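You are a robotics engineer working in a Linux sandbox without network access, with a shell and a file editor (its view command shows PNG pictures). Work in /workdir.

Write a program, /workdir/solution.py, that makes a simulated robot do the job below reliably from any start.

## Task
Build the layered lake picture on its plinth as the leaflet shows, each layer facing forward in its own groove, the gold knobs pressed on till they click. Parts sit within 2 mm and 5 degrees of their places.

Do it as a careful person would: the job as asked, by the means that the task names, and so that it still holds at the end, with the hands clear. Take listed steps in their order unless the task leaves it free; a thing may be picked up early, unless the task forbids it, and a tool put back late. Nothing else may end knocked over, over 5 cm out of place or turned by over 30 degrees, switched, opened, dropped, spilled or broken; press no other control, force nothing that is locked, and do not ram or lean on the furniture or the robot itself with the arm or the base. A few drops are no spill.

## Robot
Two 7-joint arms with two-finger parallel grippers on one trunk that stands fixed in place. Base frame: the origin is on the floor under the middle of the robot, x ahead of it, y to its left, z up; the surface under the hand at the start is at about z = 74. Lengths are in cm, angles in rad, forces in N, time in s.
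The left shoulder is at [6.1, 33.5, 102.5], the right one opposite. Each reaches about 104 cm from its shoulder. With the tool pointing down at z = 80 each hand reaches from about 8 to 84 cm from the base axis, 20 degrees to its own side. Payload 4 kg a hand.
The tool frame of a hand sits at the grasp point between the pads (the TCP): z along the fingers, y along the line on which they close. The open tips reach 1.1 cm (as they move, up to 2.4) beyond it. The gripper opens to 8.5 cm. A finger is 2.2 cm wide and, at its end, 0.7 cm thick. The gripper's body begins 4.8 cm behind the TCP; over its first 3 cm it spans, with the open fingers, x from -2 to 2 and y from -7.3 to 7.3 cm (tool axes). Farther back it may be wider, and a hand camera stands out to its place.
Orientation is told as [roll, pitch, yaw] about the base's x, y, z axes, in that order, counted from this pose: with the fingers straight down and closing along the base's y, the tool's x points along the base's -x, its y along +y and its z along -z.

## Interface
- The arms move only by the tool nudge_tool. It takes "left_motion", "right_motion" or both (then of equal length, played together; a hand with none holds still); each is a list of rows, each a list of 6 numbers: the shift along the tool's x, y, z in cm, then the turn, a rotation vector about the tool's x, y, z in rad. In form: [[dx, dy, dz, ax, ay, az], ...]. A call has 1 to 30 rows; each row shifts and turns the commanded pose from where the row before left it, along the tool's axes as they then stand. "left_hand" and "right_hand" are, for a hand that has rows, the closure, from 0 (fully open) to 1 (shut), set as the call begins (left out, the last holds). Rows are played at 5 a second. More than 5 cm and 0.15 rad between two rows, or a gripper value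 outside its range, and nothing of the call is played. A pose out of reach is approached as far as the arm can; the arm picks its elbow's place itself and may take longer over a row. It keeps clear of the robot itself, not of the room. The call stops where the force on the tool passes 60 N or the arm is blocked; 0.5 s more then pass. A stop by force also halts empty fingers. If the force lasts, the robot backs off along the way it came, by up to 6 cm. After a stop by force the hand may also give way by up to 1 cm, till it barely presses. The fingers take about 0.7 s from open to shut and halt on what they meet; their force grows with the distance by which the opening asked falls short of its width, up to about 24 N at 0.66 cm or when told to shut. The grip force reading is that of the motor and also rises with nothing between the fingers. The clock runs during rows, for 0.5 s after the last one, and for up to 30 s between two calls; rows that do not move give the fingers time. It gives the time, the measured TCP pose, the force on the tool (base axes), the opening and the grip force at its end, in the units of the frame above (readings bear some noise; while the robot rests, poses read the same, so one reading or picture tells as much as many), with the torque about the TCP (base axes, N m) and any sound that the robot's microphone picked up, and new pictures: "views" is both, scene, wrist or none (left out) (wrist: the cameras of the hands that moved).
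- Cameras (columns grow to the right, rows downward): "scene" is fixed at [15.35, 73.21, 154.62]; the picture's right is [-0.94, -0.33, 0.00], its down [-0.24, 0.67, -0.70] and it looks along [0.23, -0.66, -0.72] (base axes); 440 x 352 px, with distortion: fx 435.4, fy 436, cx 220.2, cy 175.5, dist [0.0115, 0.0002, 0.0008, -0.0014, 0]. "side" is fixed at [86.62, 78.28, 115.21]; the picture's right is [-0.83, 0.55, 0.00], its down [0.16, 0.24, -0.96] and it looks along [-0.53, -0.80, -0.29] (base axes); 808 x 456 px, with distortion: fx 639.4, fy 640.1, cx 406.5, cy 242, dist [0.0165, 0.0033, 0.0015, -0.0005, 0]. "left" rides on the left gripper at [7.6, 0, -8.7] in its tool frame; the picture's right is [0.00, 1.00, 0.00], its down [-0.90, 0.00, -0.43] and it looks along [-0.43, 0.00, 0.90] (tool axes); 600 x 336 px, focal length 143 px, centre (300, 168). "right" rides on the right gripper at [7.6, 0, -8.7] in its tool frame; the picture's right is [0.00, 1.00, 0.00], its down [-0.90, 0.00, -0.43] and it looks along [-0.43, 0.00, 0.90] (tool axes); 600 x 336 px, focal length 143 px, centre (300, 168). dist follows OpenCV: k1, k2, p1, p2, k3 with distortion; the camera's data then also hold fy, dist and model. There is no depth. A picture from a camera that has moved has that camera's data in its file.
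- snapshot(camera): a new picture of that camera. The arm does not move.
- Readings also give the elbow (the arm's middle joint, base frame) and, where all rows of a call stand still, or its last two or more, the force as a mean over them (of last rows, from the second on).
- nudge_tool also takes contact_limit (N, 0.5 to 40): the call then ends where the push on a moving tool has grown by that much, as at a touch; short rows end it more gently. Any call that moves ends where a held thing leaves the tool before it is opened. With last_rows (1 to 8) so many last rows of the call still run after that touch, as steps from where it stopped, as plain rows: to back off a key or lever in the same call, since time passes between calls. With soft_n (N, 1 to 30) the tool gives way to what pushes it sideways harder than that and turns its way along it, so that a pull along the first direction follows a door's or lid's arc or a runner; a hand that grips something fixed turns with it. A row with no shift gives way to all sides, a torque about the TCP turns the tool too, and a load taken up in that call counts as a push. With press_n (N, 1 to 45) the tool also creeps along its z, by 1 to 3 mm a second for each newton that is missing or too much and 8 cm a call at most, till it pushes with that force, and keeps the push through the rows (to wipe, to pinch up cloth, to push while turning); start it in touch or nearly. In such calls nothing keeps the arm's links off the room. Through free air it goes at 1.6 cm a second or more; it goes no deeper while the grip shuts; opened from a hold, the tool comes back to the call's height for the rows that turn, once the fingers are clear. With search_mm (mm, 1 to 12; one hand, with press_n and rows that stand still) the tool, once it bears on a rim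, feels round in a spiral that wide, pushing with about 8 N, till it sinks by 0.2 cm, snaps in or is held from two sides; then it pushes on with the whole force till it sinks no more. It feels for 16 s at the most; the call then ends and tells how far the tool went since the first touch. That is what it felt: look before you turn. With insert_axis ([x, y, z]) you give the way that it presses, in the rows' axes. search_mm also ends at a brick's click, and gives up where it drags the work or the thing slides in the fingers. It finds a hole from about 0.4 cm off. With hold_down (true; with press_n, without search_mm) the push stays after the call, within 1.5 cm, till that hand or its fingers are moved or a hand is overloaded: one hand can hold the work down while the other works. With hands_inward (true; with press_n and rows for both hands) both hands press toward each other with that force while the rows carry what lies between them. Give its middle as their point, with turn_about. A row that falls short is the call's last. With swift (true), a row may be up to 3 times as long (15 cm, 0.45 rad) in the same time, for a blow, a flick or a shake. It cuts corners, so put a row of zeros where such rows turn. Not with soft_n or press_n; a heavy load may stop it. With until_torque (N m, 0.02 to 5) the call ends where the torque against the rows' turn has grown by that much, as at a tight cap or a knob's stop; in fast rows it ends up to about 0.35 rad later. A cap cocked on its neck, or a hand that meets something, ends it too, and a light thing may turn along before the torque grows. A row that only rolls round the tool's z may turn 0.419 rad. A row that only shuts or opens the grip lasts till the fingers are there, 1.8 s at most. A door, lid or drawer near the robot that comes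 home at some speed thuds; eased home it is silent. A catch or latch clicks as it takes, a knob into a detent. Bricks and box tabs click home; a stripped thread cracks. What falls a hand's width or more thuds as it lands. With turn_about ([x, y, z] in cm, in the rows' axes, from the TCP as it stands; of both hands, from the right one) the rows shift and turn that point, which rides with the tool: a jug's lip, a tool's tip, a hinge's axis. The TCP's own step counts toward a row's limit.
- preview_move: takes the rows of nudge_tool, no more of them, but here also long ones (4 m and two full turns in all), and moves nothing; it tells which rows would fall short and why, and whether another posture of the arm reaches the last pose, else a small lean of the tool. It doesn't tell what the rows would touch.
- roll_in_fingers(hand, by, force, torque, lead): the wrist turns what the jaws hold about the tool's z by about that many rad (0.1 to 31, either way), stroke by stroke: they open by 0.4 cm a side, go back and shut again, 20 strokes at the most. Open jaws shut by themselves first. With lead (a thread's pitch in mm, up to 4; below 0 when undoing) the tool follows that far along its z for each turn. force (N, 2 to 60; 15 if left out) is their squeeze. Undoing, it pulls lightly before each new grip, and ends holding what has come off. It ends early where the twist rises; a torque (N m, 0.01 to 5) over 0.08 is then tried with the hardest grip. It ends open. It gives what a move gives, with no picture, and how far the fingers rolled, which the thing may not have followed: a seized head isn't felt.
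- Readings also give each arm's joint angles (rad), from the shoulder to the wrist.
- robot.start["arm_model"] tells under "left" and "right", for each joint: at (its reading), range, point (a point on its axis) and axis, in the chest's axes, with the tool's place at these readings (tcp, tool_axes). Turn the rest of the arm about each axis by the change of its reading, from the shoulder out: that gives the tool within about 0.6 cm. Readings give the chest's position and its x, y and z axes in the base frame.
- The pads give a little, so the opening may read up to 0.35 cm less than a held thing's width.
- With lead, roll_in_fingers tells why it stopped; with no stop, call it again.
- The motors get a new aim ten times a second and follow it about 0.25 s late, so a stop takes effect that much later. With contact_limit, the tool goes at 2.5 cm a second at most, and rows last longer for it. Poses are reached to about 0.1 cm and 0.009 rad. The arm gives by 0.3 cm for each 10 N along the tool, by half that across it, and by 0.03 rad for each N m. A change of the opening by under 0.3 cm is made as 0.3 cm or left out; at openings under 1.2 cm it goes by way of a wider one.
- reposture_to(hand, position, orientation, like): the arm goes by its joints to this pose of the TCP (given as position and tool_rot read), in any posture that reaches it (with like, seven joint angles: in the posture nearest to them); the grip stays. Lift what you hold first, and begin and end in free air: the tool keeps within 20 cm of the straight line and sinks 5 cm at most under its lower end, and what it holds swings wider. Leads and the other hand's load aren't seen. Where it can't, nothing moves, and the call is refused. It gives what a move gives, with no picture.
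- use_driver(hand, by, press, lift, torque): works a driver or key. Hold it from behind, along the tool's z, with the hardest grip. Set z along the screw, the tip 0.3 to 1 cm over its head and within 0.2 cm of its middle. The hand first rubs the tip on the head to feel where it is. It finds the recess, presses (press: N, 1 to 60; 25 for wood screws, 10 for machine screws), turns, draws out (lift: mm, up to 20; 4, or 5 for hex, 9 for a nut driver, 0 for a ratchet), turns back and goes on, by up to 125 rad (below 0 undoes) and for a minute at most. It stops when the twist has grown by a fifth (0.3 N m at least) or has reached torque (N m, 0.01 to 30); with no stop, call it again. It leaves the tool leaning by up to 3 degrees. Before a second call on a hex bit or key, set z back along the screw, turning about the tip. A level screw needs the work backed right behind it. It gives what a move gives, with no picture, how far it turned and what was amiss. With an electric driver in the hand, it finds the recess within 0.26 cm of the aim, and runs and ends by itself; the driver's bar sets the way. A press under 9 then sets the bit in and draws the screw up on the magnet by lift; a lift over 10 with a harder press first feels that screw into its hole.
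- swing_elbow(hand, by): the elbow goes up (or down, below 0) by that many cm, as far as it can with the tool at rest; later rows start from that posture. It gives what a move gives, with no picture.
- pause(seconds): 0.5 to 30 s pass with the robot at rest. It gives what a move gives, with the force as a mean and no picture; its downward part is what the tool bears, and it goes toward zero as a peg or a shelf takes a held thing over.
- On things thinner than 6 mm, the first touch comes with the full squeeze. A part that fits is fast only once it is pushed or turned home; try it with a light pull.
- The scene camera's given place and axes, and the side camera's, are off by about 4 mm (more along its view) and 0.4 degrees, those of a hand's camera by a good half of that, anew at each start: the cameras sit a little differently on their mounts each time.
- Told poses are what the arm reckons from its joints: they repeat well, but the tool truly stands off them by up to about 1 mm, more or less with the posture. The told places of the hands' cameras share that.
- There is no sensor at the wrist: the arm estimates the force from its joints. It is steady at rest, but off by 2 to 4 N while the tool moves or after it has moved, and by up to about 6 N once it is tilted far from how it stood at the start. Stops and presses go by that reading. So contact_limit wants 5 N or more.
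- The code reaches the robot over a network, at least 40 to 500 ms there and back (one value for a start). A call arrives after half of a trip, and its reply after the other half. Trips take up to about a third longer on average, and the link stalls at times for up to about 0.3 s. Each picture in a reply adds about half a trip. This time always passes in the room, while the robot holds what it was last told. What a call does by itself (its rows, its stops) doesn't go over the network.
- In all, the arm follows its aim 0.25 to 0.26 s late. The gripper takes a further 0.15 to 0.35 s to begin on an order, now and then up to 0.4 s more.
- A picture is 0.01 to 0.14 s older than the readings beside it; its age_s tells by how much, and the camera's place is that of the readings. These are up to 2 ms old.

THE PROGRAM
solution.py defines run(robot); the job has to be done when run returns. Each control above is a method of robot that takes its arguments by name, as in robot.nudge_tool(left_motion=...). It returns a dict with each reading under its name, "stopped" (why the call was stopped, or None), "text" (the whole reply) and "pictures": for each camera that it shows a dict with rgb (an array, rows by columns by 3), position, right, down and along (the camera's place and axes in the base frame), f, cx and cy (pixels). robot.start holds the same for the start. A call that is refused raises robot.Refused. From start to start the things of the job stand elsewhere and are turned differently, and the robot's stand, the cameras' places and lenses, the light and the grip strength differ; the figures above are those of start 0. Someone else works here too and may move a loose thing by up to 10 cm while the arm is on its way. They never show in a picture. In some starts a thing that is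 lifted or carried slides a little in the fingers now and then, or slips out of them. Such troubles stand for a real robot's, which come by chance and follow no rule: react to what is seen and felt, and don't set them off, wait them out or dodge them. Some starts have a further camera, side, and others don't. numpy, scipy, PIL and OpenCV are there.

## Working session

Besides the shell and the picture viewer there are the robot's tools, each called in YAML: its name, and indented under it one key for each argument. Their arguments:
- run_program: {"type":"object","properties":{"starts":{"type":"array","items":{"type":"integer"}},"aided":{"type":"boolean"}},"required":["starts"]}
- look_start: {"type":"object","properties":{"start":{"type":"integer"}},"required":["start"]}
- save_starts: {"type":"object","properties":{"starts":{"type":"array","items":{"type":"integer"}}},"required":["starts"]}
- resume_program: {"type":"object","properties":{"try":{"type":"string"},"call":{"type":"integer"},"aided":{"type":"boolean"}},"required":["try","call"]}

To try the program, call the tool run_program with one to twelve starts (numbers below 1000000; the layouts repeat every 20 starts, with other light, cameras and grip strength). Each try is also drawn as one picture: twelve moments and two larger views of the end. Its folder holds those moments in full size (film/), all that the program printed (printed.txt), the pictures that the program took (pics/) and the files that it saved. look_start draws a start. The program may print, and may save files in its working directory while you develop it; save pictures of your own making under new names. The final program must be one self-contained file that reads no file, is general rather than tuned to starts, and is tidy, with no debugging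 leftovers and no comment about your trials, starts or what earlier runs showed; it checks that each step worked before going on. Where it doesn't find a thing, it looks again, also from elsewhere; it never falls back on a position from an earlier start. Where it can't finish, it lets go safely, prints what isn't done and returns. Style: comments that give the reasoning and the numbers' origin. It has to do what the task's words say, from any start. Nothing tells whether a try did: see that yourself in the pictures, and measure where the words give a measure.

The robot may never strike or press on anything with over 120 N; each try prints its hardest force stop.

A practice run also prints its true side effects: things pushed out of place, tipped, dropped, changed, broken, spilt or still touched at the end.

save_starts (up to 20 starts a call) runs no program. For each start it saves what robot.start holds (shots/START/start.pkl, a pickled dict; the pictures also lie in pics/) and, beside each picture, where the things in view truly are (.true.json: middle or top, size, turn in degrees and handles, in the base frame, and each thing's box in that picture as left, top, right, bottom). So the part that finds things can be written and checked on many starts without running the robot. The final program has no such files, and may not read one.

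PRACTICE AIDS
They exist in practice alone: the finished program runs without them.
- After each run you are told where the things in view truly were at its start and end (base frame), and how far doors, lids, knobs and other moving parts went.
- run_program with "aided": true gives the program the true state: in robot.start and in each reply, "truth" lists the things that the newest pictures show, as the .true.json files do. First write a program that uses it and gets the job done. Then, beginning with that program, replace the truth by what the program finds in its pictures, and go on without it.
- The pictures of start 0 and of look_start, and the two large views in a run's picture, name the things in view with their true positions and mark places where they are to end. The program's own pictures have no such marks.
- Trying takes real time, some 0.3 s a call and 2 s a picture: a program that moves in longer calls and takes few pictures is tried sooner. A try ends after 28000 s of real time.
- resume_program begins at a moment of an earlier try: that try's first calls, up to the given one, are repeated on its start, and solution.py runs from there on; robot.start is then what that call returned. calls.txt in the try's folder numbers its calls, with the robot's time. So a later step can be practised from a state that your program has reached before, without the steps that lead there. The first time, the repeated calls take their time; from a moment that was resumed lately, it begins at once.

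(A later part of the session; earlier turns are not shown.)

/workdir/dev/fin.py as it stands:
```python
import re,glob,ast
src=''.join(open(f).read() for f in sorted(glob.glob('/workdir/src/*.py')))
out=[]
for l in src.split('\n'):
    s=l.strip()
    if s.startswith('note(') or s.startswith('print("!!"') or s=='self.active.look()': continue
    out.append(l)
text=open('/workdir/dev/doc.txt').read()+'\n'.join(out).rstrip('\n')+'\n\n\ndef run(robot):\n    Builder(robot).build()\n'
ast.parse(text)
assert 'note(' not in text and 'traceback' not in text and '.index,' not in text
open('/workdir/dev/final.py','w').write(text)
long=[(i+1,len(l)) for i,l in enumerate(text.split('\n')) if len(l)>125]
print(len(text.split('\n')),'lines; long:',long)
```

```bash
cd /workdir; python3 dev/fin.py; cat dev/doc.txt; cat src/a_head.py src/b_arm.py
```

```text
2662 lines; long: [(1192, 131), (1339, 135), (1532, 127), (1688, 128), (1700, 126), (1767, 126), (1914, 132), (1966, 126), (2039, 139), (2090, 127), (2096, 130), (2103, 126), (2117, 127), (2123, 135), (2124, 129), (2146, 130), (2163, 138), (2167, 127), (2190, 127), (2236, 127), (2245, 129), (2290, 129), (2385, 136), (2463, 131), (2477, 131), (2527, 128)]
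"""Builds the layered lake picture on its plinth, in the leaflet's order.

The two grooved sides go into the plinth's slots; the seven layers, from the sky at the back to the
window mount in front, into their grooves; the top plate onto the sides' pins; a gold knob is pressed
on each pin till it clicks; the green and the pink rose go into the holes before the frame.

Everything is found with the hand cameras: first coarsely, by colour, in a plan of the table, then
finely, by fitting a model of the part's edges to a near picture. What is left of the error is felt
out with light touches. Each step is checked, and begun afresh where it failed; a part that has
slipped is sought and picked up again.

Lengths are in cm, angles in rad, forces in N. The parts' sizes and colours were measured on the
kit; the gripper's and the cameras' come from the robot's description.
"""
from contextlib import suppress
from functools import cache
from itertools import product

import cv2
import numpy as np
from scipy import ndimage
from scipy.optimize import linear_sum_assignment
from scipy.spatial.transform import Rotation

UP = np.array([0.0, 0.0, 1.0])
HAND_DOWN = np.diag([-1.0, 1.0, -1.0])      # tool axes at roll = pitch = yaw = 0


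class Trouble(Exception):
    """A step did not work, and may be tried afresh."""


class Lost(Trouble):
    """The carried part is no longer in the fingers."""


class Awkward(Trouble):
    """This hand can't get at something; the other one may."""


class GiveUp(Exception):
    """A step did not work, and another try would not help."""


FAILURES = (Trouble, ValueError, IndexError, cv2.error)     # the others arise where a picture shows nothing to fit


def unit(v):
    v = np.asarray(v, float)
    return v / np.linalg.norm(v)


def turn(vector):
    return cv2.Rodrigues(np.asarray(vector, float))[0]


def turn_of(matrix):
    return Rotation.from_matrix(matrix).as_rotvec()


def about_z(angle):
    return turn([0.0, 0.0, angle])


def wrap(angle):
    return (angle + np.pi) % (2 * np.pi) - np.pi


class Pose:
    """A rigid frame: R holds its axes as columns, p is its origin (cm)."""

    def __init__(self, p=(0, 0, 0), R=None):
        self.p = np.array(p, float)
        self.R = np.eye(3) if R is None else np.array(R, float)

    def __mul__(self, other):
        return Pose(self.p + self.R @ other.p, self.R @ other.R)

    def __call__(self, points):
        return np.asarray(points, float) @ self.R.T + self.p

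    @property
    def inv(self):
        return Pose(-self.R.T @ self.p, self.R.T)

    @property
    def yaw(self):
        return np.arctan2(self.R[1, 0], self.R[0, 0])

    def shifted(self, by):
        return Pose(self.p + by, self.R)

    def raised(self, by):
        return Pose(self.p + by * UP, self.R)

    def at_height(self, z):
        return Pose([self.p[0], self.p[1], z], self.R)

    def moved(self, step):
        """Shifted and turned along its own axes by a 6-vector."""
        return self * Pose(step[:3], turn(step[3:]))


def flat(x, y, z, yaw):
    return Pose([x, y, z], about_z(yaw))


def hand_down(p, yaw, lean=0.0):
    """Fingers down. The camera lies toward yaw + 180 degrees; a lean lowers it."""
    return Pose(p, about_z(yaw) @ HAND_DOWN @ turn([0, -lean, 0]))


# ---------------------------------------------------------------- arms

class Chain:
    """Kinematics of one arm, from the model given with the start."""

    def __init__(self, start, side):
        model = start["arm_model"][side]
        chest = Pose(start["chest position"], np.array(start["chest axes"]).T)
        self.q0 = np.array(model["at"])
        self.limits = np.array(model["range"])
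        self.points = chest(model["point"])
        self.axes = np.array([unit(chest.R @ a) for a in model["axis"]])
        axes = Rotation.from_matrix(np.array(model["tool_axes"]).T).as_matrix()
        self.tool = chest * Pose(model["tcp"], axes)
        self.wrist = np.linalg.norm(self.tool.p - self.points[5])
        # Shoulder to wrist, with the elbow still bent by half a radian.
        self.span = 0.968 * np.linalg.norm(np.diff(self.points[1::2], axis=0), axis=1).sum()
        self.wall = -np.inf           # the y of a wall on the robot's right

    def ceiling(self, pose):
        """The greatest height at which the arm can hold the tool over this place."""
        wrist = pose.p - self.wrist * pose.R[:, 2] - self.points[1]
        rise = self.span ** 2 - wrist[0] ** 2 - wrist[1] ** 2
        return pose.p[2] - wrist[2] + np.sqrt(rise) if rise > 0 else -np.inf

    def forward(self, q):
        R, t, points, axes = np.eye(3), np.zeros(3), [], []
        for point, axis, angle in zip(self.points, self.axes, q - self.q0):
            points.append(R @ point + t)
            axes.append(R @ axis)
            step = turn(axis * angle)
            t = t + R @ (point - step @ point)
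            R = R @ step
        return Pose(t, R) * self.tool, np.array(points), np.array(axes)

    def error(self, pose, q):
        """The way from the tool to the pose, and the Jacobian; 30 cm count as one radian."""
        now, points, axes = self.forward(q)
        error = np.r_[(pose.p - now.p) / 30, cv2.Rodrigues(pose.R @ now.R.T)[0].ravel()]
        return error, np.vstack([np.cross(axes, now.p - points).T / 30, axes.T])

    def solve(self, pose, q):
        """Newton steps from q; the third joint (the elbow's swing) stays as it is."""
        q = np.array(q, float)
        for _ in range(30):
            error, J = self.error(pose, q)
            if np.linalg.norm(error) < 5e-4:
                return q
            J[:, 2] = 0
            step = np.linalg.solve(J.T @ J + 1e-4 * np.eye(7), J.T @ error)
            q += step * min(1.0, 0.6 / np.abs(step).max())
        return None

    def follow(self, poses, q):
        """The joints after these poses, moving as little as they can, as rows move them.

        None if a joint comes near its stop or the arm nearly stretches or straightens its wrist.
        """
        q = np.array(q, float)
        least = min(0.12, self.room(q) - 0.01)
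        for pose in poses:
            for _ in range(2):
                error, J = self.error(pose, q)
                q += J.T @ np.linalg.solve(J @ J.T + 1e-4 * np.eye(6), error)
            if np.linalg.norm(error) > 0.03 or self.room(q) < least or q[3] < 0.3:
                return None
        return q if self.off_wall(q) else None

    def off_wall(self, q):
        """Whether the elbow, some 5 cm thick, keeps clear of the wall."""
        return self.forward(q)[1][3, 1] > self.wall + 8

    def room(self, q):
        """Least distance of a joint from its stop (rad). The elbow needs far less: the pose fixes its bend."""
        return np.minimum(q - self.limits[:, 0], (self.limits[:, 1] - q) * [1, 1, 1, 6, 1, 1, 1]).min()

    def posture(self, pose, swings=(0.0, 0.3, -0.3, 0.6, -0.6), margin=0.15):
        """An elbow-up posture that reaches the pose with room at all stops, or None."""
        wrist = pose.p - self.wrist * pose.R[:, 2] - self.points[0]
        heading = np.arctan2(wrist[1], wrist[0])
        roll = (heading - pose.yaw) * self.axes[0][2]
        for swing in swings:
            q = self.solve(pose, [heading * self.axes[0][2], 0.6, swing, 1.5, 0, 1.1, -roll])
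            if q is not None and self.room(wrap(q)) > margin and q[5] > 0.15 and abs(q[4]) < 2.0 and self.off_wall(q):
                return wrap(q)
        return None


class Hand:
    """One arm with its gripper and camera."""

    def __init__(self, robot, side):
        self.robot, self.side = robot, side
        self.chain = Chain(robot.start, side)
        self.closure = 0.0
        self.fix = Pose()             # the camera's true frame within the told one
        self.safe = CLEAR             # the height at which hand and load pass over everything
        self.origin = None            # where it gripped what it holds, and with what opening it came
        self.held = Pose()            # the last thing that it gripped, in the tool's frame
        self.table = None             # the table's tint in this camera
        self.bias = np.zeros(3)       # the tool's place by the camera's reading, less that by its own
        self.read(robot.start)
        self.aim = self.pose          # the commanded pose, from which rows count
        self.sure = True              # False where a touch has left the aim only roughly known

    def read(self, reply):
        side = self.side
        self.reply = reply
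        R = Rotation.from_euler("xyz", reply[side + "_tool_rot"]).as_matrix() @ HAND_DOWN
        self.pose = Pose(reply[side + "_position"] + self.bias, R)
        self.q = np.array(reply[side + "_joint angles"])
        self.force = np.array(reply[side + "_force"])
        self.width = reply[side + "_gripper_width"]

    def call(self, control, **arguments):
        try:
            self.read(getattr(self.robot, control)(**arguments))
        except self.robot.Refused as why:
            raise Awkward("the %s arm refused a move: %s" % (self.side, why))

    def play(self, poses, opening=None, **options):
        """Send the poses as rows. Returns why the call stopped, or None."""
        if opening is not None:
            self.closure = float(np.clip(1 - opening / 8.5, 0, 1))
        for first in range(0, len(poses), 30):
            rows, last = [], self.aim
            for pose in poses[first:first + 30]:
                step = last.inv * pose
                rows.append([float(v) for v in np.r_[step.p, turn_of(step.R)]])
                last = pose
            arguments = {self.side + "_motion": rows, **options}
            if opening is not None and first == 0:
                arguments[self.side + "_hand"] = self.closure
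            self.call("nudge_tool", **arguments)
            self.aim = last
            if self.reply["stopped"] or "press_n" in options or "soft_n" in options:
                self.aim, self.sure = self.pose, False
            if self.reply["stopped"]:
                return self.reply["stopped"]
        return None

    def line(self, goal, step=4.0, start=None):
        """Poses on the straight way to the goal, at most step cm and 0.147 rad apart."""
        start = start or self.aim
        swing = turn_of(start.R.T @ goal.R)
        n = int(max(1, np.ceil(np.linalg.norm(goal.p - start.p) / step - 1e-6),
                    np.ceil(np.linalg.norm(swing) / 0.147)))
        return [Pose(start.p + (goal.p - start.p) * k / n, start.R @ turn(swing * k / n))
                for k in range(1, n + 1)]

    def check(self, stopped):
        if stopped and "left the tool" in stopped:
            self.call("pause", seconds=0.5)
            if self.width < 8.5 * (1 - self.closure) + 0.12:       # a part that has only shifted keeps the fingers apart
                self.origin = None
                raise Lost("the part slipped out of the %s hand" % self.side)
        if stopped:
            raise Trouble("the %s hand %s" % (self.side, stopped))

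    def arrive(self, stopped):
        """Check a move through free air, and keep the aim in step with the readings."""
        self.check(stopped)
        for _ in range(2):
            off = self.aim.inv * self.pose
            off = np.r_[off.p, turn_of(off.R)]
            short = self.sure and (np.linalg.norm(off[:3]) > 0.4 or np.linalg.norm(off[3:]) > 0.02)
            if not short:
                self.aim = self.aim.moved(off * (0.4 if self.sure else 1.0))
                self.sure = True
                return
            self.check(self.play([self.aim] * 3))         # it may only be lagging
        self.aim, self.sure = self.pose, False
        raise Awkward("the %s hand fell short of its aim" % self.side)

    def advance(self, goal, step, force):
        """Straight to the goal, or till something bears. Returns whether it did."""
        stopped = self.play(self.line(goal, step), contact_limit=force)
        if stopped and "as much as was asked" not in stopped:
            self.check(stopped)
        return bool(stopped)

    def lower(self, z, step=0.4, force=6):
        return self.advance(self.aim.at_height(z), step, force)

    def touch(self, z):
        """Lower a held part so slowly that it won't be pushed along in the pads. Returns the height reached."""
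        self.lower(z, 0.1, 5)
        return self.pose.p[2]

    def feed(self, aim, rim, end, shifts):
        """Lower a part past a rim, down to the end (both heights of the TCP). Returns whether it went in.

        Where it lands on the rim it is lifted, and tried again at the next shift.
        """
        ahead = about_z(aim.yaw)
        for shift in shifts:
            self.move(self.aim.at_height(rim + 0.35), aim.shifted(ahead @ shift).at_height(rim + 0.35))
            # 0.35 cm too deep means about 4 N, whatever the force reading does.
            self.lower(rim - 0.35, 0.15, 5)
            if self.pose.p[2] < rim - 0.15 and self.touch(end) < rim - 0.6 * (rim - end):
                note("  fed", shift, self.pose.p - aim.p, "%.2f %.2f" % (rim - self.pose.p[2], rim - end))
                return True
            note("  miss", shift, self.pose.p - aim.p, "%.2f" % (rim - self.pose.p[2]))
        return False

    def press(self, force, rows=5, **options):
        """Push straight down with this force, however the tool leans. Returns whether something clicked."""
        down = (self.aim.R.T @ -UP).tolist()
        stopped = self.play([self.aim] * rows, press_n=force, insert_axis=down, **options)
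        if stopped and "left the tool" in stopped:
            self.check(stopped)
        return any(sound in str(self.reply.get("heard")) for sound in ("snap", "click"))

    def move(self, *legs, opening=None, **options):
        """Straight moves that end in free air; a leg is a pose or (pose, cm per row)."""
        poses = []
        for leg in legs:
            goal, step = leg if isinstance(leg, tuple) else (leg, 4.0)
            poses += self.line(goal, step, poses[-1] if poses else None)
        self.arrive(self.play(poses, opening, **options))

    def route(self, goal, height, start, q):
        """Rows up to the height, across and down, and the joints after them; None if there are none.

        The tool turns about the vertical the short way, or the long way if a joint forbids that.
        Far out, the way sinks under the height as far as the arm's length demands.
        """
        def lowered(pose):
            return pose.at_height(min(pose.p[2], max(self.chain.ceiling(pose), min(start.p[2], goal.p[2]))))

        first, over = (pose.at_height(max(height, pose.p[2])) for pose in (start, goal))
        up = self.line(lowered(first), start=start) if lowered(first).p[2] > start.p[2] else []
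        down = self.line(goal, start=lowered(over)) if lowered(over).p[2] > goal.p[2] else []
        whole = over.R @ first.R.T
        short = np.arctan2(whole[1, 0] - whole[0, 1], whole[0, 0] + whole[1, 1])
        tilt = turn_of((about_z(short) @ first.R).T @ over.R)
        way = max(np.linalg.norm(over.p - first.p), np.linalg.norm(lowered(over).p - lowered(first).p))
        for spin in (short, short - np.copysign(2 * np.pi, short)):
            n = int(max(1, np.ceil(way / 4.0), np.ceil((abs(spin) + np.linalg.norm(tilt)) / 0.145)))
            rows = list(up)
            for k in np.arange(1, n + 1) / n:
                pose = Pose(first.p + (over.p - first.p) * k, about_z(spin * k) @ first.R @ turn(tilt * k))
                rows += self.line(lowered(pose), 4.9, rows[-1] if rows else start)
            rows += down or self.line(goal, start=rows[-1])[int(np.allclose(goal.p, rows[-1].p)):]
            end = self.chain.follow(rows, q)
            if end is not None:
                return rows, end
        return None

    def travel(self, goal, height=0.0, opening=None):
        """Go to the goal by way of the height; by the joints where rows can't do it."""
        if abs(self.q[2]) > 1.0:              # rows let the elbow drift sideways over time
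            self.call("swing_elbow", hand=self.side, by=30)
        way = self.route(goal, height, self.aim, self.q)
        if way:
            self.arrive(self.play(way[0], opening))
            return

        def high(pose):                       # going by the joints, the tool may sink by some cm on the way
            return pose.at_height(max(pose.p[2], min(height + 4, self.chain.ceiling(pose))))

        # The change of posture ends over the goal, or nearer to the place where the arm has most freedom.
        inward = (self.chain.points[1] * [1, 0.7, 0] + [36, 0, 0] - goal.p) * [1, 1, 0]
        for share in (0, 0.3, 0.6, 1):
            via = high(goal.shifted(share * inward))
            q = self.chain.posture(via)
            if q is not None and (share == 0 or self.route(goal, height, via, q)):
                self.move(high(self.aim), opening=opening)
                with suppress(Awkward):
                    self.reposture(via, q)
                    return self.arrive(self.play(self.route(goal, height, via, q)[0] if share else self.line(goal)))
        raise Awkward("out of the %s hand's reach" % self.side)

    def reposture(self, goal, q):
        angles = Rotation.from_matrix(goal.R @ HAND_DOWN).as_euler("xyz")
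        self.call("reposture_to", hand=self.side, position=(goal.p - self.bias).tolist(),
                  orientation=angles.tolist(), like=q.tolist())
        self.aim = self.pose if self.reply["stopped"] else goal
        self.arrive(self.reply["stopped"])

    def grip(self, opening):
        """Drive the fingers to this opening (cm) and wait for them."""
        self.play([self.aim], opening)
        return self.width

    def pinch(self, width):
        """Close on a frail thing in the least steps there are (0.3 cm, about 12 N) till it is held."""
        def bears(opening):
            self.play([self.aim] * 3, opening)
            return self.reply[self.side + "_gripper_force"] > 11

        for opening in np.arange(width + 0.24, width - 1.1, -0.31):
            if bears(opening) and bears(None):          # the motor's force also rises while the fingers move
                break
        return self.width

    def rise(self, by):
        """Go up by that much, or as far as the arm reaches."""
        with suppress(Awkward):
            self.move(self.aim.raised(by))

    def let_go(self, opening, rise):
        self.grip(opening)
        self.origin, self.safe = None, CLEAR
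        self.rise(rise)

    def feel(self, pose, point, depth, height=1.5):
        """Lower the shut fingertips, turned as in the pose, on a point. Returns how far over it they stop."""
        # Of fingers that lean by 15 degrees only the lower edge touches.
        tip = [np.interp(pose.R[2, 0], [-0.26, -0.1, 0.1, 0.26], [1, 0, 0, -1]), 0, finger_reach(0)]
        over = pose.shifted(point - pose(tip))
        self.move(over.raised(height), opening=0)
        self.grip(0)
        return self.touch(over.p[2] - depth) - over.p[2]

    def look(self):
        """A picture. Its camera pose is the finest reading there is, so it also trims the others."""
        view = View(self.robot.snapshot(camera=self.side)["pictures"][self.side], self.fix, self.width)
        if self.table is None:
            self.table = table_tint(view)
        view.colours = Colours(view.rgb, self.table)
        trim = 0.3 * (view.tool.p - self.pose.p)
        self.bias = self.bias + trim
        self.aim, self.pose = self.aim.shifted(trim), self.pose.shifted(trim)
        return view
```

```bash
cd /workdir; cat src/c_view.py src/d_models.py
```

```text
# ---------------------------------------------------------------- pictures

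# The hand camera's nominal place on the tool (from the robot's description).
MOUNT = Pose([7.56, 0.0, -8.73], np.array([[0, 1, 0], [-0.9025, 0, -0.4307], [-0.4307, 0, 0.9025]]).T)


def finger_reach(opening):
    """How far the tips stand beyond the TCP; they move on an arc as they shut."""
    return 2.4 - 1.3 * (max(opening, 0.0) / 8.5) ** 2.6


class Box:
    """A box given by its frame and its lower and upper corner in that frame."""

    def __init__(self, pose, low, high):
        self.pose, self.low, self.high = pose, np.array(low, float), np.array(high, float)

    def hides(self, eye, points, grow=0.0):
        """Whether the box, grown all round, lies between the eye above and each point under its top."""
        back = self.pose.inv
        a = back(eye)
        ray = back(points) - a
        ray[np.abs(ray) < 1e-9] = 1e-9
        t0, t1 = (self.low - grow - a) / ray, (self.high + grow - a) / ray
        enter, leave = np.minimum(t0, t1).max(1), np.maximum(t0, t1).min(1)
        top = self.pose((self.low + self.high) / 2)[2] + np.abs(self.pose.R[2]) @ (self.high - self.low) / 2
        return (enter < leave) & (enter < 1) & (leave > 0) & (points[:, 2] < top - 0.15)

    def distance(self, points):
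        local = self.pose.inv(points)
        return np.linalg.norm(np.maximum(0, np.maximum(self.low - local, local - self.high)), axis=1)


class View:
    """A hand camera's picture. fix is the camera's true frame within the told one."""

    def __init__(self, picture, fix, opening):
        axes = np.array([picture["right"], picture["down"], picture["along"]], float).T
        self.told = Pose(picture["position"], Rotation.from_matrix(axes).as_matrix())
        self.camera = self.told * fix
        self.tool = self.told * MOUNT.inv
        self.opening = opening
        self.f = float(picture["f"])
        self.centre = np.array([picture["cx"] - 0.5, picture["cy"] - 0.5])   # as array indices
        self.rgb = np.asarray(picture["rgb"], np.float32)
        if picture.get("dist") is not None:
            (cx, cy), fy = self.centre, picture.get("fy", self.f)
            self.rgb = cv2.undistort(self.rgb, np.array([[self.f, 0, cx], [0, fy, cy], [0, 0, 1]]),
                                     np.array(picture["dist"], float), None,
                                     np.array([[self.f, 0, cx], [0, self.f, cy], [0, 0, 1]]))

    def pixels(self, points, camera=None):
        local = (camera or self.camera).inv(points)
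        return self.f * local[..., :2] / np.maximum(local[..., 2:], 0.1) + self.centre

    def rays(self, pixels):
        plane = (np.asarray(pixels, float) - self.centre) / self.f
        return np.concatenate([plane, np.ones_like(plane[..., :1])], -1) @ self.camera.R.T

    def on_level(self, pixels, z):
        rays = self.rays(pixels)
        return self.camera.p + rays * (z - self.camera.p[2]) / rays[..., 2:]

    def sample(self, pixels, image=None):
        pixels = np.asarray(pixels, np.float32)
        grid = pixels.reshape(pixels.shape[0], -1, 2)
        image = self.rgb if image is None else image
        out = cv2.remap(image, grid, None, cv2.INTER_LINEAR, borderMode=cv2.BORDER_REPLICATE)
        return out.reshape(pixels.shape[:-1] + image.shape[2:])

    def inside(self, pixels, margin=3):
        height, width = self.rgb.shape[:2]
        return (pixels > margin).all(-1) & (pixels < [width - 1 - margin, height - 1 - margin]).all(-1)

    def shows(self, points, boxes=(), grow=0.25):
        """Whether points are in the picture, and hidden neither by the gripper nor by boxes."""
        half, tip = self.opening / 2, finger_reach(self.opening)
        gripper = [Box(self.tool, [-2, -4.5, -12], [2, 4.5, -5.9])]
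        for hand in (self.tool, self.tool * flat(0, 0, 0, np.pi)):      # each finger, and the links behind it
            gripper += [Box(hand, [-1.1, half, -3], [1.1, half + 1.3, tip]),
                        Box(hand, [-1.3, half, -12], [1.3, 7.3, tip - 4.2])]
        seen = self.inside(self.pixels(points))
        for box in [*gripper, *boxes]:
            seen &= ~box.hides(self.camera.p, points, grow)
        return seen


def woodness(rgb):
    """Red over green, which shade hardly changes: wood 0.16, board 0.02, table -0.03."""
    return (rgb[..., 0] - rgb[..., 1]) / (rgb[..., 0] + rgb[..., 1] + 12)


def lightness(rgb):
    return np.log(rgb.sum(-1) + 20)


def any_change(rgb):
    return np.log(rgb + 10)


def ink(rgb):
    """High for what is dyed or dark, low for the white board."""
    return (rgb.max(-1) - 2 * rgb.min(-1)) / 100


class Edges:
    """Points on a part's edges, each with the edge's direction and the way out of the part.

    cue maps colours to a number that falls by at least drop from inside to outside,
    or to three numbers of which one changes by that much.
    """

    def __init__(self, points, along, out, cue, drop):
        self.points = np.asarray(points, float).reshape(-1, 3)
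        self.along = np.broadcast_to(along, self.points.shape)
        self.out = np.broadcast_to(out, self.points.shape)
        self.cue, self.drop = cue, drop

    def placed(self, pose):
        return Edges(pose(self.points), self.along @ pose.R.T, self.out @ pose.R.T, self.cue, self.drop)

    def only(self, keep):
        return Edges(self.points[keep], self.along[keep], self.out[keep], self.cue, self.drop)


def segment(a, b, out, cue, drop, spacing=0.35):
    a, b = np.array(a, float), np.array(b, float)
    n = max(2, int(round(np.linalg.norm(b - a) / spacing)) + 1)
    return Edges(np.linspace(a, b, n), unit(b - a), np.array(out, float), cue, drop)


def circle(centre, radius, cue, drop, n=16):
    """A level circle; a negative radius makes it a hole."""
    angle = np.arange(n) * 2 * np.pi / n
    out = np.c_[np.cos(angle), np.sin(angle), np.zeros(n)]
    return Edges(np.array(centre) + abs(radius) * out, np.cross(UP, out), np.sign(radius) * out, cue, drop)


def measure(view, pose, edges, reach, boxes=()):
    """Find the edges near where the pose puts them.

    Returns the model points found, their picture normals, how far along these they lie,
    and how many were looked for.
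    """
    world = pose(edges.points)
    at = view.pixels(world)
    keep = view.shows(world, boxes)
    if not keep.any():
        return np.zeros((0, 3)), np.zeros((0, 2)), np.zeros(0), 0
    world, at = world[keep], at[keep]
    along = view.pixels(world + 0.01 * edges.along[keep] @ pose.R.T) - at
    along /= np.linalg.norm(along, axis=1, keepdims=True) + 1e-12
    normal = along[:, ::-1] * [1, -1]
    outward = view.pixels(world + 0.01 * edges.out[keep] @ pose.R.T) - at
    normal *= np.sign((normal * outward).sum(1, keepdims=True))
    steps = np.arange(-reach - 2.5, reach + 2.51, 0.5)
    line = at[:, None] + steps[:, None] * normal[:, None]
    profile = sum(view.sample(line + k * along[:, None]) for k in (-0.7, 0, 0.7)) / 3
    cue = edges.cue(profile)
    fall = cue[:, 3:-7] + cue[:, 2:-8] - cue[:, 7:-3] - cue[:, 8:-2]
    if fall.ndim == 3:
        fall = np.abs(fall).max(2)
    best = np.argmax(fall * (1 - 0.3 * (steps[5:-5] / reach) ** 2), 1)
    rows = np.arange(len(best))
    good = fall[rows, best] / 2 > edges.drop
    # Below a pixel: unmix each colour into the inner and the outer one. The shares need not add up to 1,
    # as the ground darkens toward a part; the fourth channel only holds them near it where the hues are alike.
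    window = profile[rows[:, None], best[:, None] + np.arange(1, 10)]
    window = np.concatenate([window, np.full(window.shape[:2] + (1,), 15.0)], -1)
    sides = np.stack([window[:, :2].mean(1), window[:, -2:].mean(1)], 1)
    mix = 1 - (window @ np.linalg.pinv(sides))[..., 0]
    centre = steps[best + 5]
    offset = centre + 1.75 - 0.5 * mix[:, 1:-1].sum(1)
    good &= np.abs(offset - centre) < 1.3
    return edges.points[keep][good], normal[good], ((at * normal).sum(1) + offset)[good], int(keep.sum())


class Fit:
    """Moves a model's numbers x till its edges lie on those in the pictures.

    place(x) gives a (camera, part) pose for each view; edges(view, part) gives the edges to seek.
    spread is how far each number is expected to be from its first guess; boxes(view) gives what is in the way.
    """

    def __init__(self, views, place, edges, guess, spread, reaches=(6, 3, 1.5), boxes=None):
        guess, spread = np.array(guess, float), np.array(spread, float)
        x = guess.copy()
        for reach in reaches:
            found, self.sought = [], 0
            for view, (camera, part) in zip(views, place(x)):
                seen_as = view.camera * camera.inv * part
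                parts = [measure(view, seen_as, e, reach, boxes(view) if boxes else ()) for e in edges(view, seen_as)]
                found.append([np.concatenate([p[i] for p in parts]) for i in range(3)])
                self.sought += sum(p[3] for p in parts)

            def misses(x):
                return np.concatenate([(view.pixels(part(points), camera) * normal).sum(1) - target
                                       for view, (camera, part), (points, normal, target)
                                       in zip(views, place(x), found)])

            miss = misses(x)
            J = np.stack([(misses(x + d) - miss) * 1e3 for d in np.diag(spread) * 1e-3], 1)
            step = np.zeros(len(x))
            # Outliers lose their say step by step; 0.5 px is an edge point's worth.
            for scale in reach * np.array([1.0, 0.6, 0.4, 0.3, 0.3]):
                weight = 1 / (1 + ((miss + J @ step) / scale) ** 2) ** 2 / 0.5 ** 2
                normal_matrix = J.T @ (J * weight[:, None]) + np.eye(len(x))
                step = -np.linalg.solve(normal_matrix, J.T @ (weight * miss) + (x - guess) / spread)
            x = x + step * spread
        self.x, self.miss, self.found = x, misses(x), found
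        self.error = np.sqrt(np.diag(np.linalg.inv(normal_matrix))) * spread
        self.count = int((np.abs(self.miss) < 0.8).sum())
        self.share = self.count / max(self.sought, 1)


# ---------------------------------------------------------------- the kit

PLINTH = (9.0, 5.4, 2.4)        # half length, half depth, height; its frame lies in its top
SLOT = (6.95, 1.4)
ROSE_HOLE = (4.0, -3.5)


def slab_edges(view, pose, half, height, cue, drop, way=1, corner=0.7, feet=True):
    """The outline of a slab, or with way = -1 of a window in it.

    Each side of the outline is a top edge, or the foot of a wall that is in sight.
    """
    eye, edges = pose.inv(view.camera.p), []
    for axis in (0, 1):
        for sign in (-1, 1):
            out, along = sign * np.eye(3)[axis], np.eye(3)[1 - axis] * (half[1 - axis] - corner)
            wall = way * (eye @ out - half[axis]) * height / (eye[2] + height) * view.f / eye[2]
            # A wall under 3 px wide blurs into its top edge.
            if wall < 0.5 or (wall > 3 if feet else wall < 1.5):
                middle = out * half[axis] - UP * height * (wall > 3)
                edges.append(segment(middle - along, middle + along, way * out, cue, drop))
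    return edges


def plinth_edges(view, pose):
    """The outline, and the rims of the dark slots and holes."""
    edges = slab_edges(view, pose, PLINTH[:2], PLINTH[2], woodness, 0.04)
    for sign in (-1, 1):
        x, y = sign * SLOT[0], SLOT[1]
        edges.append(circle([sign * ROSE_HOLE[0], ROSE_HOLE[1], 0], -0.32, any_change, 0.2, 8))
        for k in (-1, 1):
            edges.append(segment([x + k * 0.44, y - 1.6, 0], [x + k * 0.44, y + 1.6, 0], [-k, 0, 0], lightness, 0.2, 0.6))
            edges.append(segment([x - 0.15, y + k * 2.03, 0], [x + 0.15, y + k * 2.03, 0], [0, -k, 0], lightness, 0.2))
    return edges


# A side's frame lies where its tenon leaves the panel; x is the way that its grooves face.
PANEL = (0.435, 2.97, 9.8)      # half thickness, half width, height
RIB, TENON, PIN, PIN_RADIUS = 0.52, 1.4, 1.8, 0.4
SIDE_BOX = ([-PANEL[0], -PANEL[1], 0], [PANEL[0] + RIB, PANEL[1], PANEL[2]])


def lack_of_red(rgb):
    return -np.log(rgb[..., 0] + 10)


def side_edges(view, pose):
    """The outline of the teal panel. Ribs cover its inner face, so that never counts as teal."""
    t, w, h = PANEL
    eye = pose.inv(view.camera.p)
    back, near = eye[0] < -t, np.sign(eye[1])
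    end = abs(eye[1]) > w + 0.5

    def edge(a, b, out, spacing=0.35):
        return segment(a, b, out, lack_of_red, 0.15, spacing)

    edges = [edge([-t + 0.2, -near * w, h], [t - 0.2, -near * w, h], [0, -near, 0], 0.15)]
    if end:
        edges += [edge([t, near * w, 0.4], [t, near * w, h - 0.4], [1, 0, 0]),
                  edge([-t + 0.2, near * w, 0], [t - 0.2, near * w, 0], [0, 0, -1], 0.1),
                  segment([-t + 0.2, near * w, h], [t - 0.2, near * w, h], UP, any_change, 0.12, 0.1)]
    if back:
        edges += [edge([-t, -w + 0.3, 0], [-t, w - 0.3, 0], [0, 0, -1]),
                  edge([-t, -near * w, 0.4], [-t, -near * w, h - 0.4], [0, -near, 0])]
    else:
        edges += [edge([-t, sign * 1.2, h], [-t, sign * (w - 0.2), h], [-1, 0, 0]) for sign in (-1, 1)]
        if end:
            edges.append(edge([-t, near * w, 0.4], [-t, near * w, h - 0.4], [-1, 0, 0]))
    return edges


def held_side_edges(view, pose):
    """The edges that cross a side in the hand: its foot and its top, on the face under the camera."""
    t, w, h = PANEL
    eye = pose.inv(view.camera.p)
    if abs(eye[1]) > w:
        a, b = np.array([[0.2 - t, w, 0], [t - 0.2, w, 0]]) * [1, np.sign(eye[1]), 1]
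    else:
        a, b = np.array([[-t, 1.0, 0], [-t, 1.6, 0]])
    edges = [segment(a, b, -UP, lack_of_red, 0.15, 0.1), segment(a + h * UP, b + h * UP, UP, any_change, 0.12, 0.1)]
    return edges if abs(eye[1]) > w or eye[0] < 0 else edges[1:]       # the ribs hide the inner face


def top_edges(view, pose):
    """What shows of a standing side from above: the teal top's outline and the pin's far rim."""
    t, w, h = PANEL
    eye = pose.inv(view.camera.p)
    rim = circle([0, 0, h + PIN], PIN_RADIUS, woodness, 0.06, 16)
    edges = [rim.only(rim.out @ eye < 1.5)]
    for sign in (-1, 1):
        if eye[0] > -t - 0.3:
            edges.append(segment([-t, sign * 1.5, h], [-t, sign * (w - 0.2), h], [-1, 0, 0], lack_of_red, 0.15, 0.2))
        if sign * eye[1] < w + 0.3:
            edges.append(segment([0.2 - t, sign * w, h], [t - 0.2, sign * w, h], [0, sign, 0], lack_of_red, 0.15, 0.08))
    return edges


# A layer's frame lies in the middle of its lower edge; its front faces -y, as the plinth's does.
LAYER = (6.45, 0.15, 9.6)       # half width, half thickness, height
LAYER_BOX = ([-LAYER[0], -LAYER[1], 0], LAYER)
GROOVE_PITCH = 0.8


def layer_edges(view, pose):
    """The outline of a layer seen edge-on from above, where it stands out beyond the rack's rails."""
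    w, t, h = LAYER
    eye = pose.inv(view.camera.p)
    edges = []
    for end in (-1, 1):
        edges.append(segment([end * w, -0.06, h], [end * w, 0.06, h], [end, 0, 0], ink, 0.2, 0.03))
        for face in (-1, 1):
            inner = [end * w, face * t, 2.5] if face * eye[1] > t else [end * 4.3, face * t, h]
            edges.append(segment(inner, [end * (w - 0.2), face * t, h - 0.05], [0, face, 0], ink, 0.2,
                                 np.linalg.norm(np.subtract(inner, [end * w, 0, h])) / 7))
    return edges


def layer_corner(view, pose):
    """Of a layer in the hand, the lower corner under the camera ends the outline."""
    end = np.sign(pose.inv(view.camera.p)[0])
    return [segment([end * LAYER[0], -0.04, 0], [end * LAYER[0], 0.04, 0], [end, 0, 0], ink, 0.15, 0.02)]


RACK_PITCH = 3.8
RAILS = ([-5.05, -0.85, 0], [5.05, 0.85, 1.2])      # the pair that makes a slot


def leaning(way):
    """A layer that was brushed leans by 0.1 rad to the front (1) or the back (-1) of its slot."""
    return Pose(R=turn([0.1 * way, 0, 0]))


PLATE = (8.2, 2.8, 0.7)         # half length, half width, thickness; its frame lies in its top
WINDOW = (5.6, 2.05)
PLATE_BOX = ([-PLATE[0], -PLATE[1], -PLATE[2]], [PLATE[0], PLATE[1], 0])


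def plate_edges(view, pose, cue=woodness, drop=0.04, feet=True):
    return (slab_edges(view, pose, PLATE[:2], PLATE[2], cue, drop, 1, 0.5, feet)
            + slab_edges(view, pose, WINDOW, PLATE[2], cue, drop, -1, 0.5, feet))


def held_plate_edges(view, pose):
    """In the hand the plate may be seen against other wood."""
    return plate_edges(view, pose, any_change, 0.1) + [circle([s * SLOT[0], 0, 0], -0.44, any_change, 0.15) for s in (-1, 1)]


def fitted_plate_edges(view, pose):
    """On the frame the feet of the plate's walls are lost against the layers, so only top edges count."""
    return plate_edges(view, pose, any_change, 0.12, False)
```

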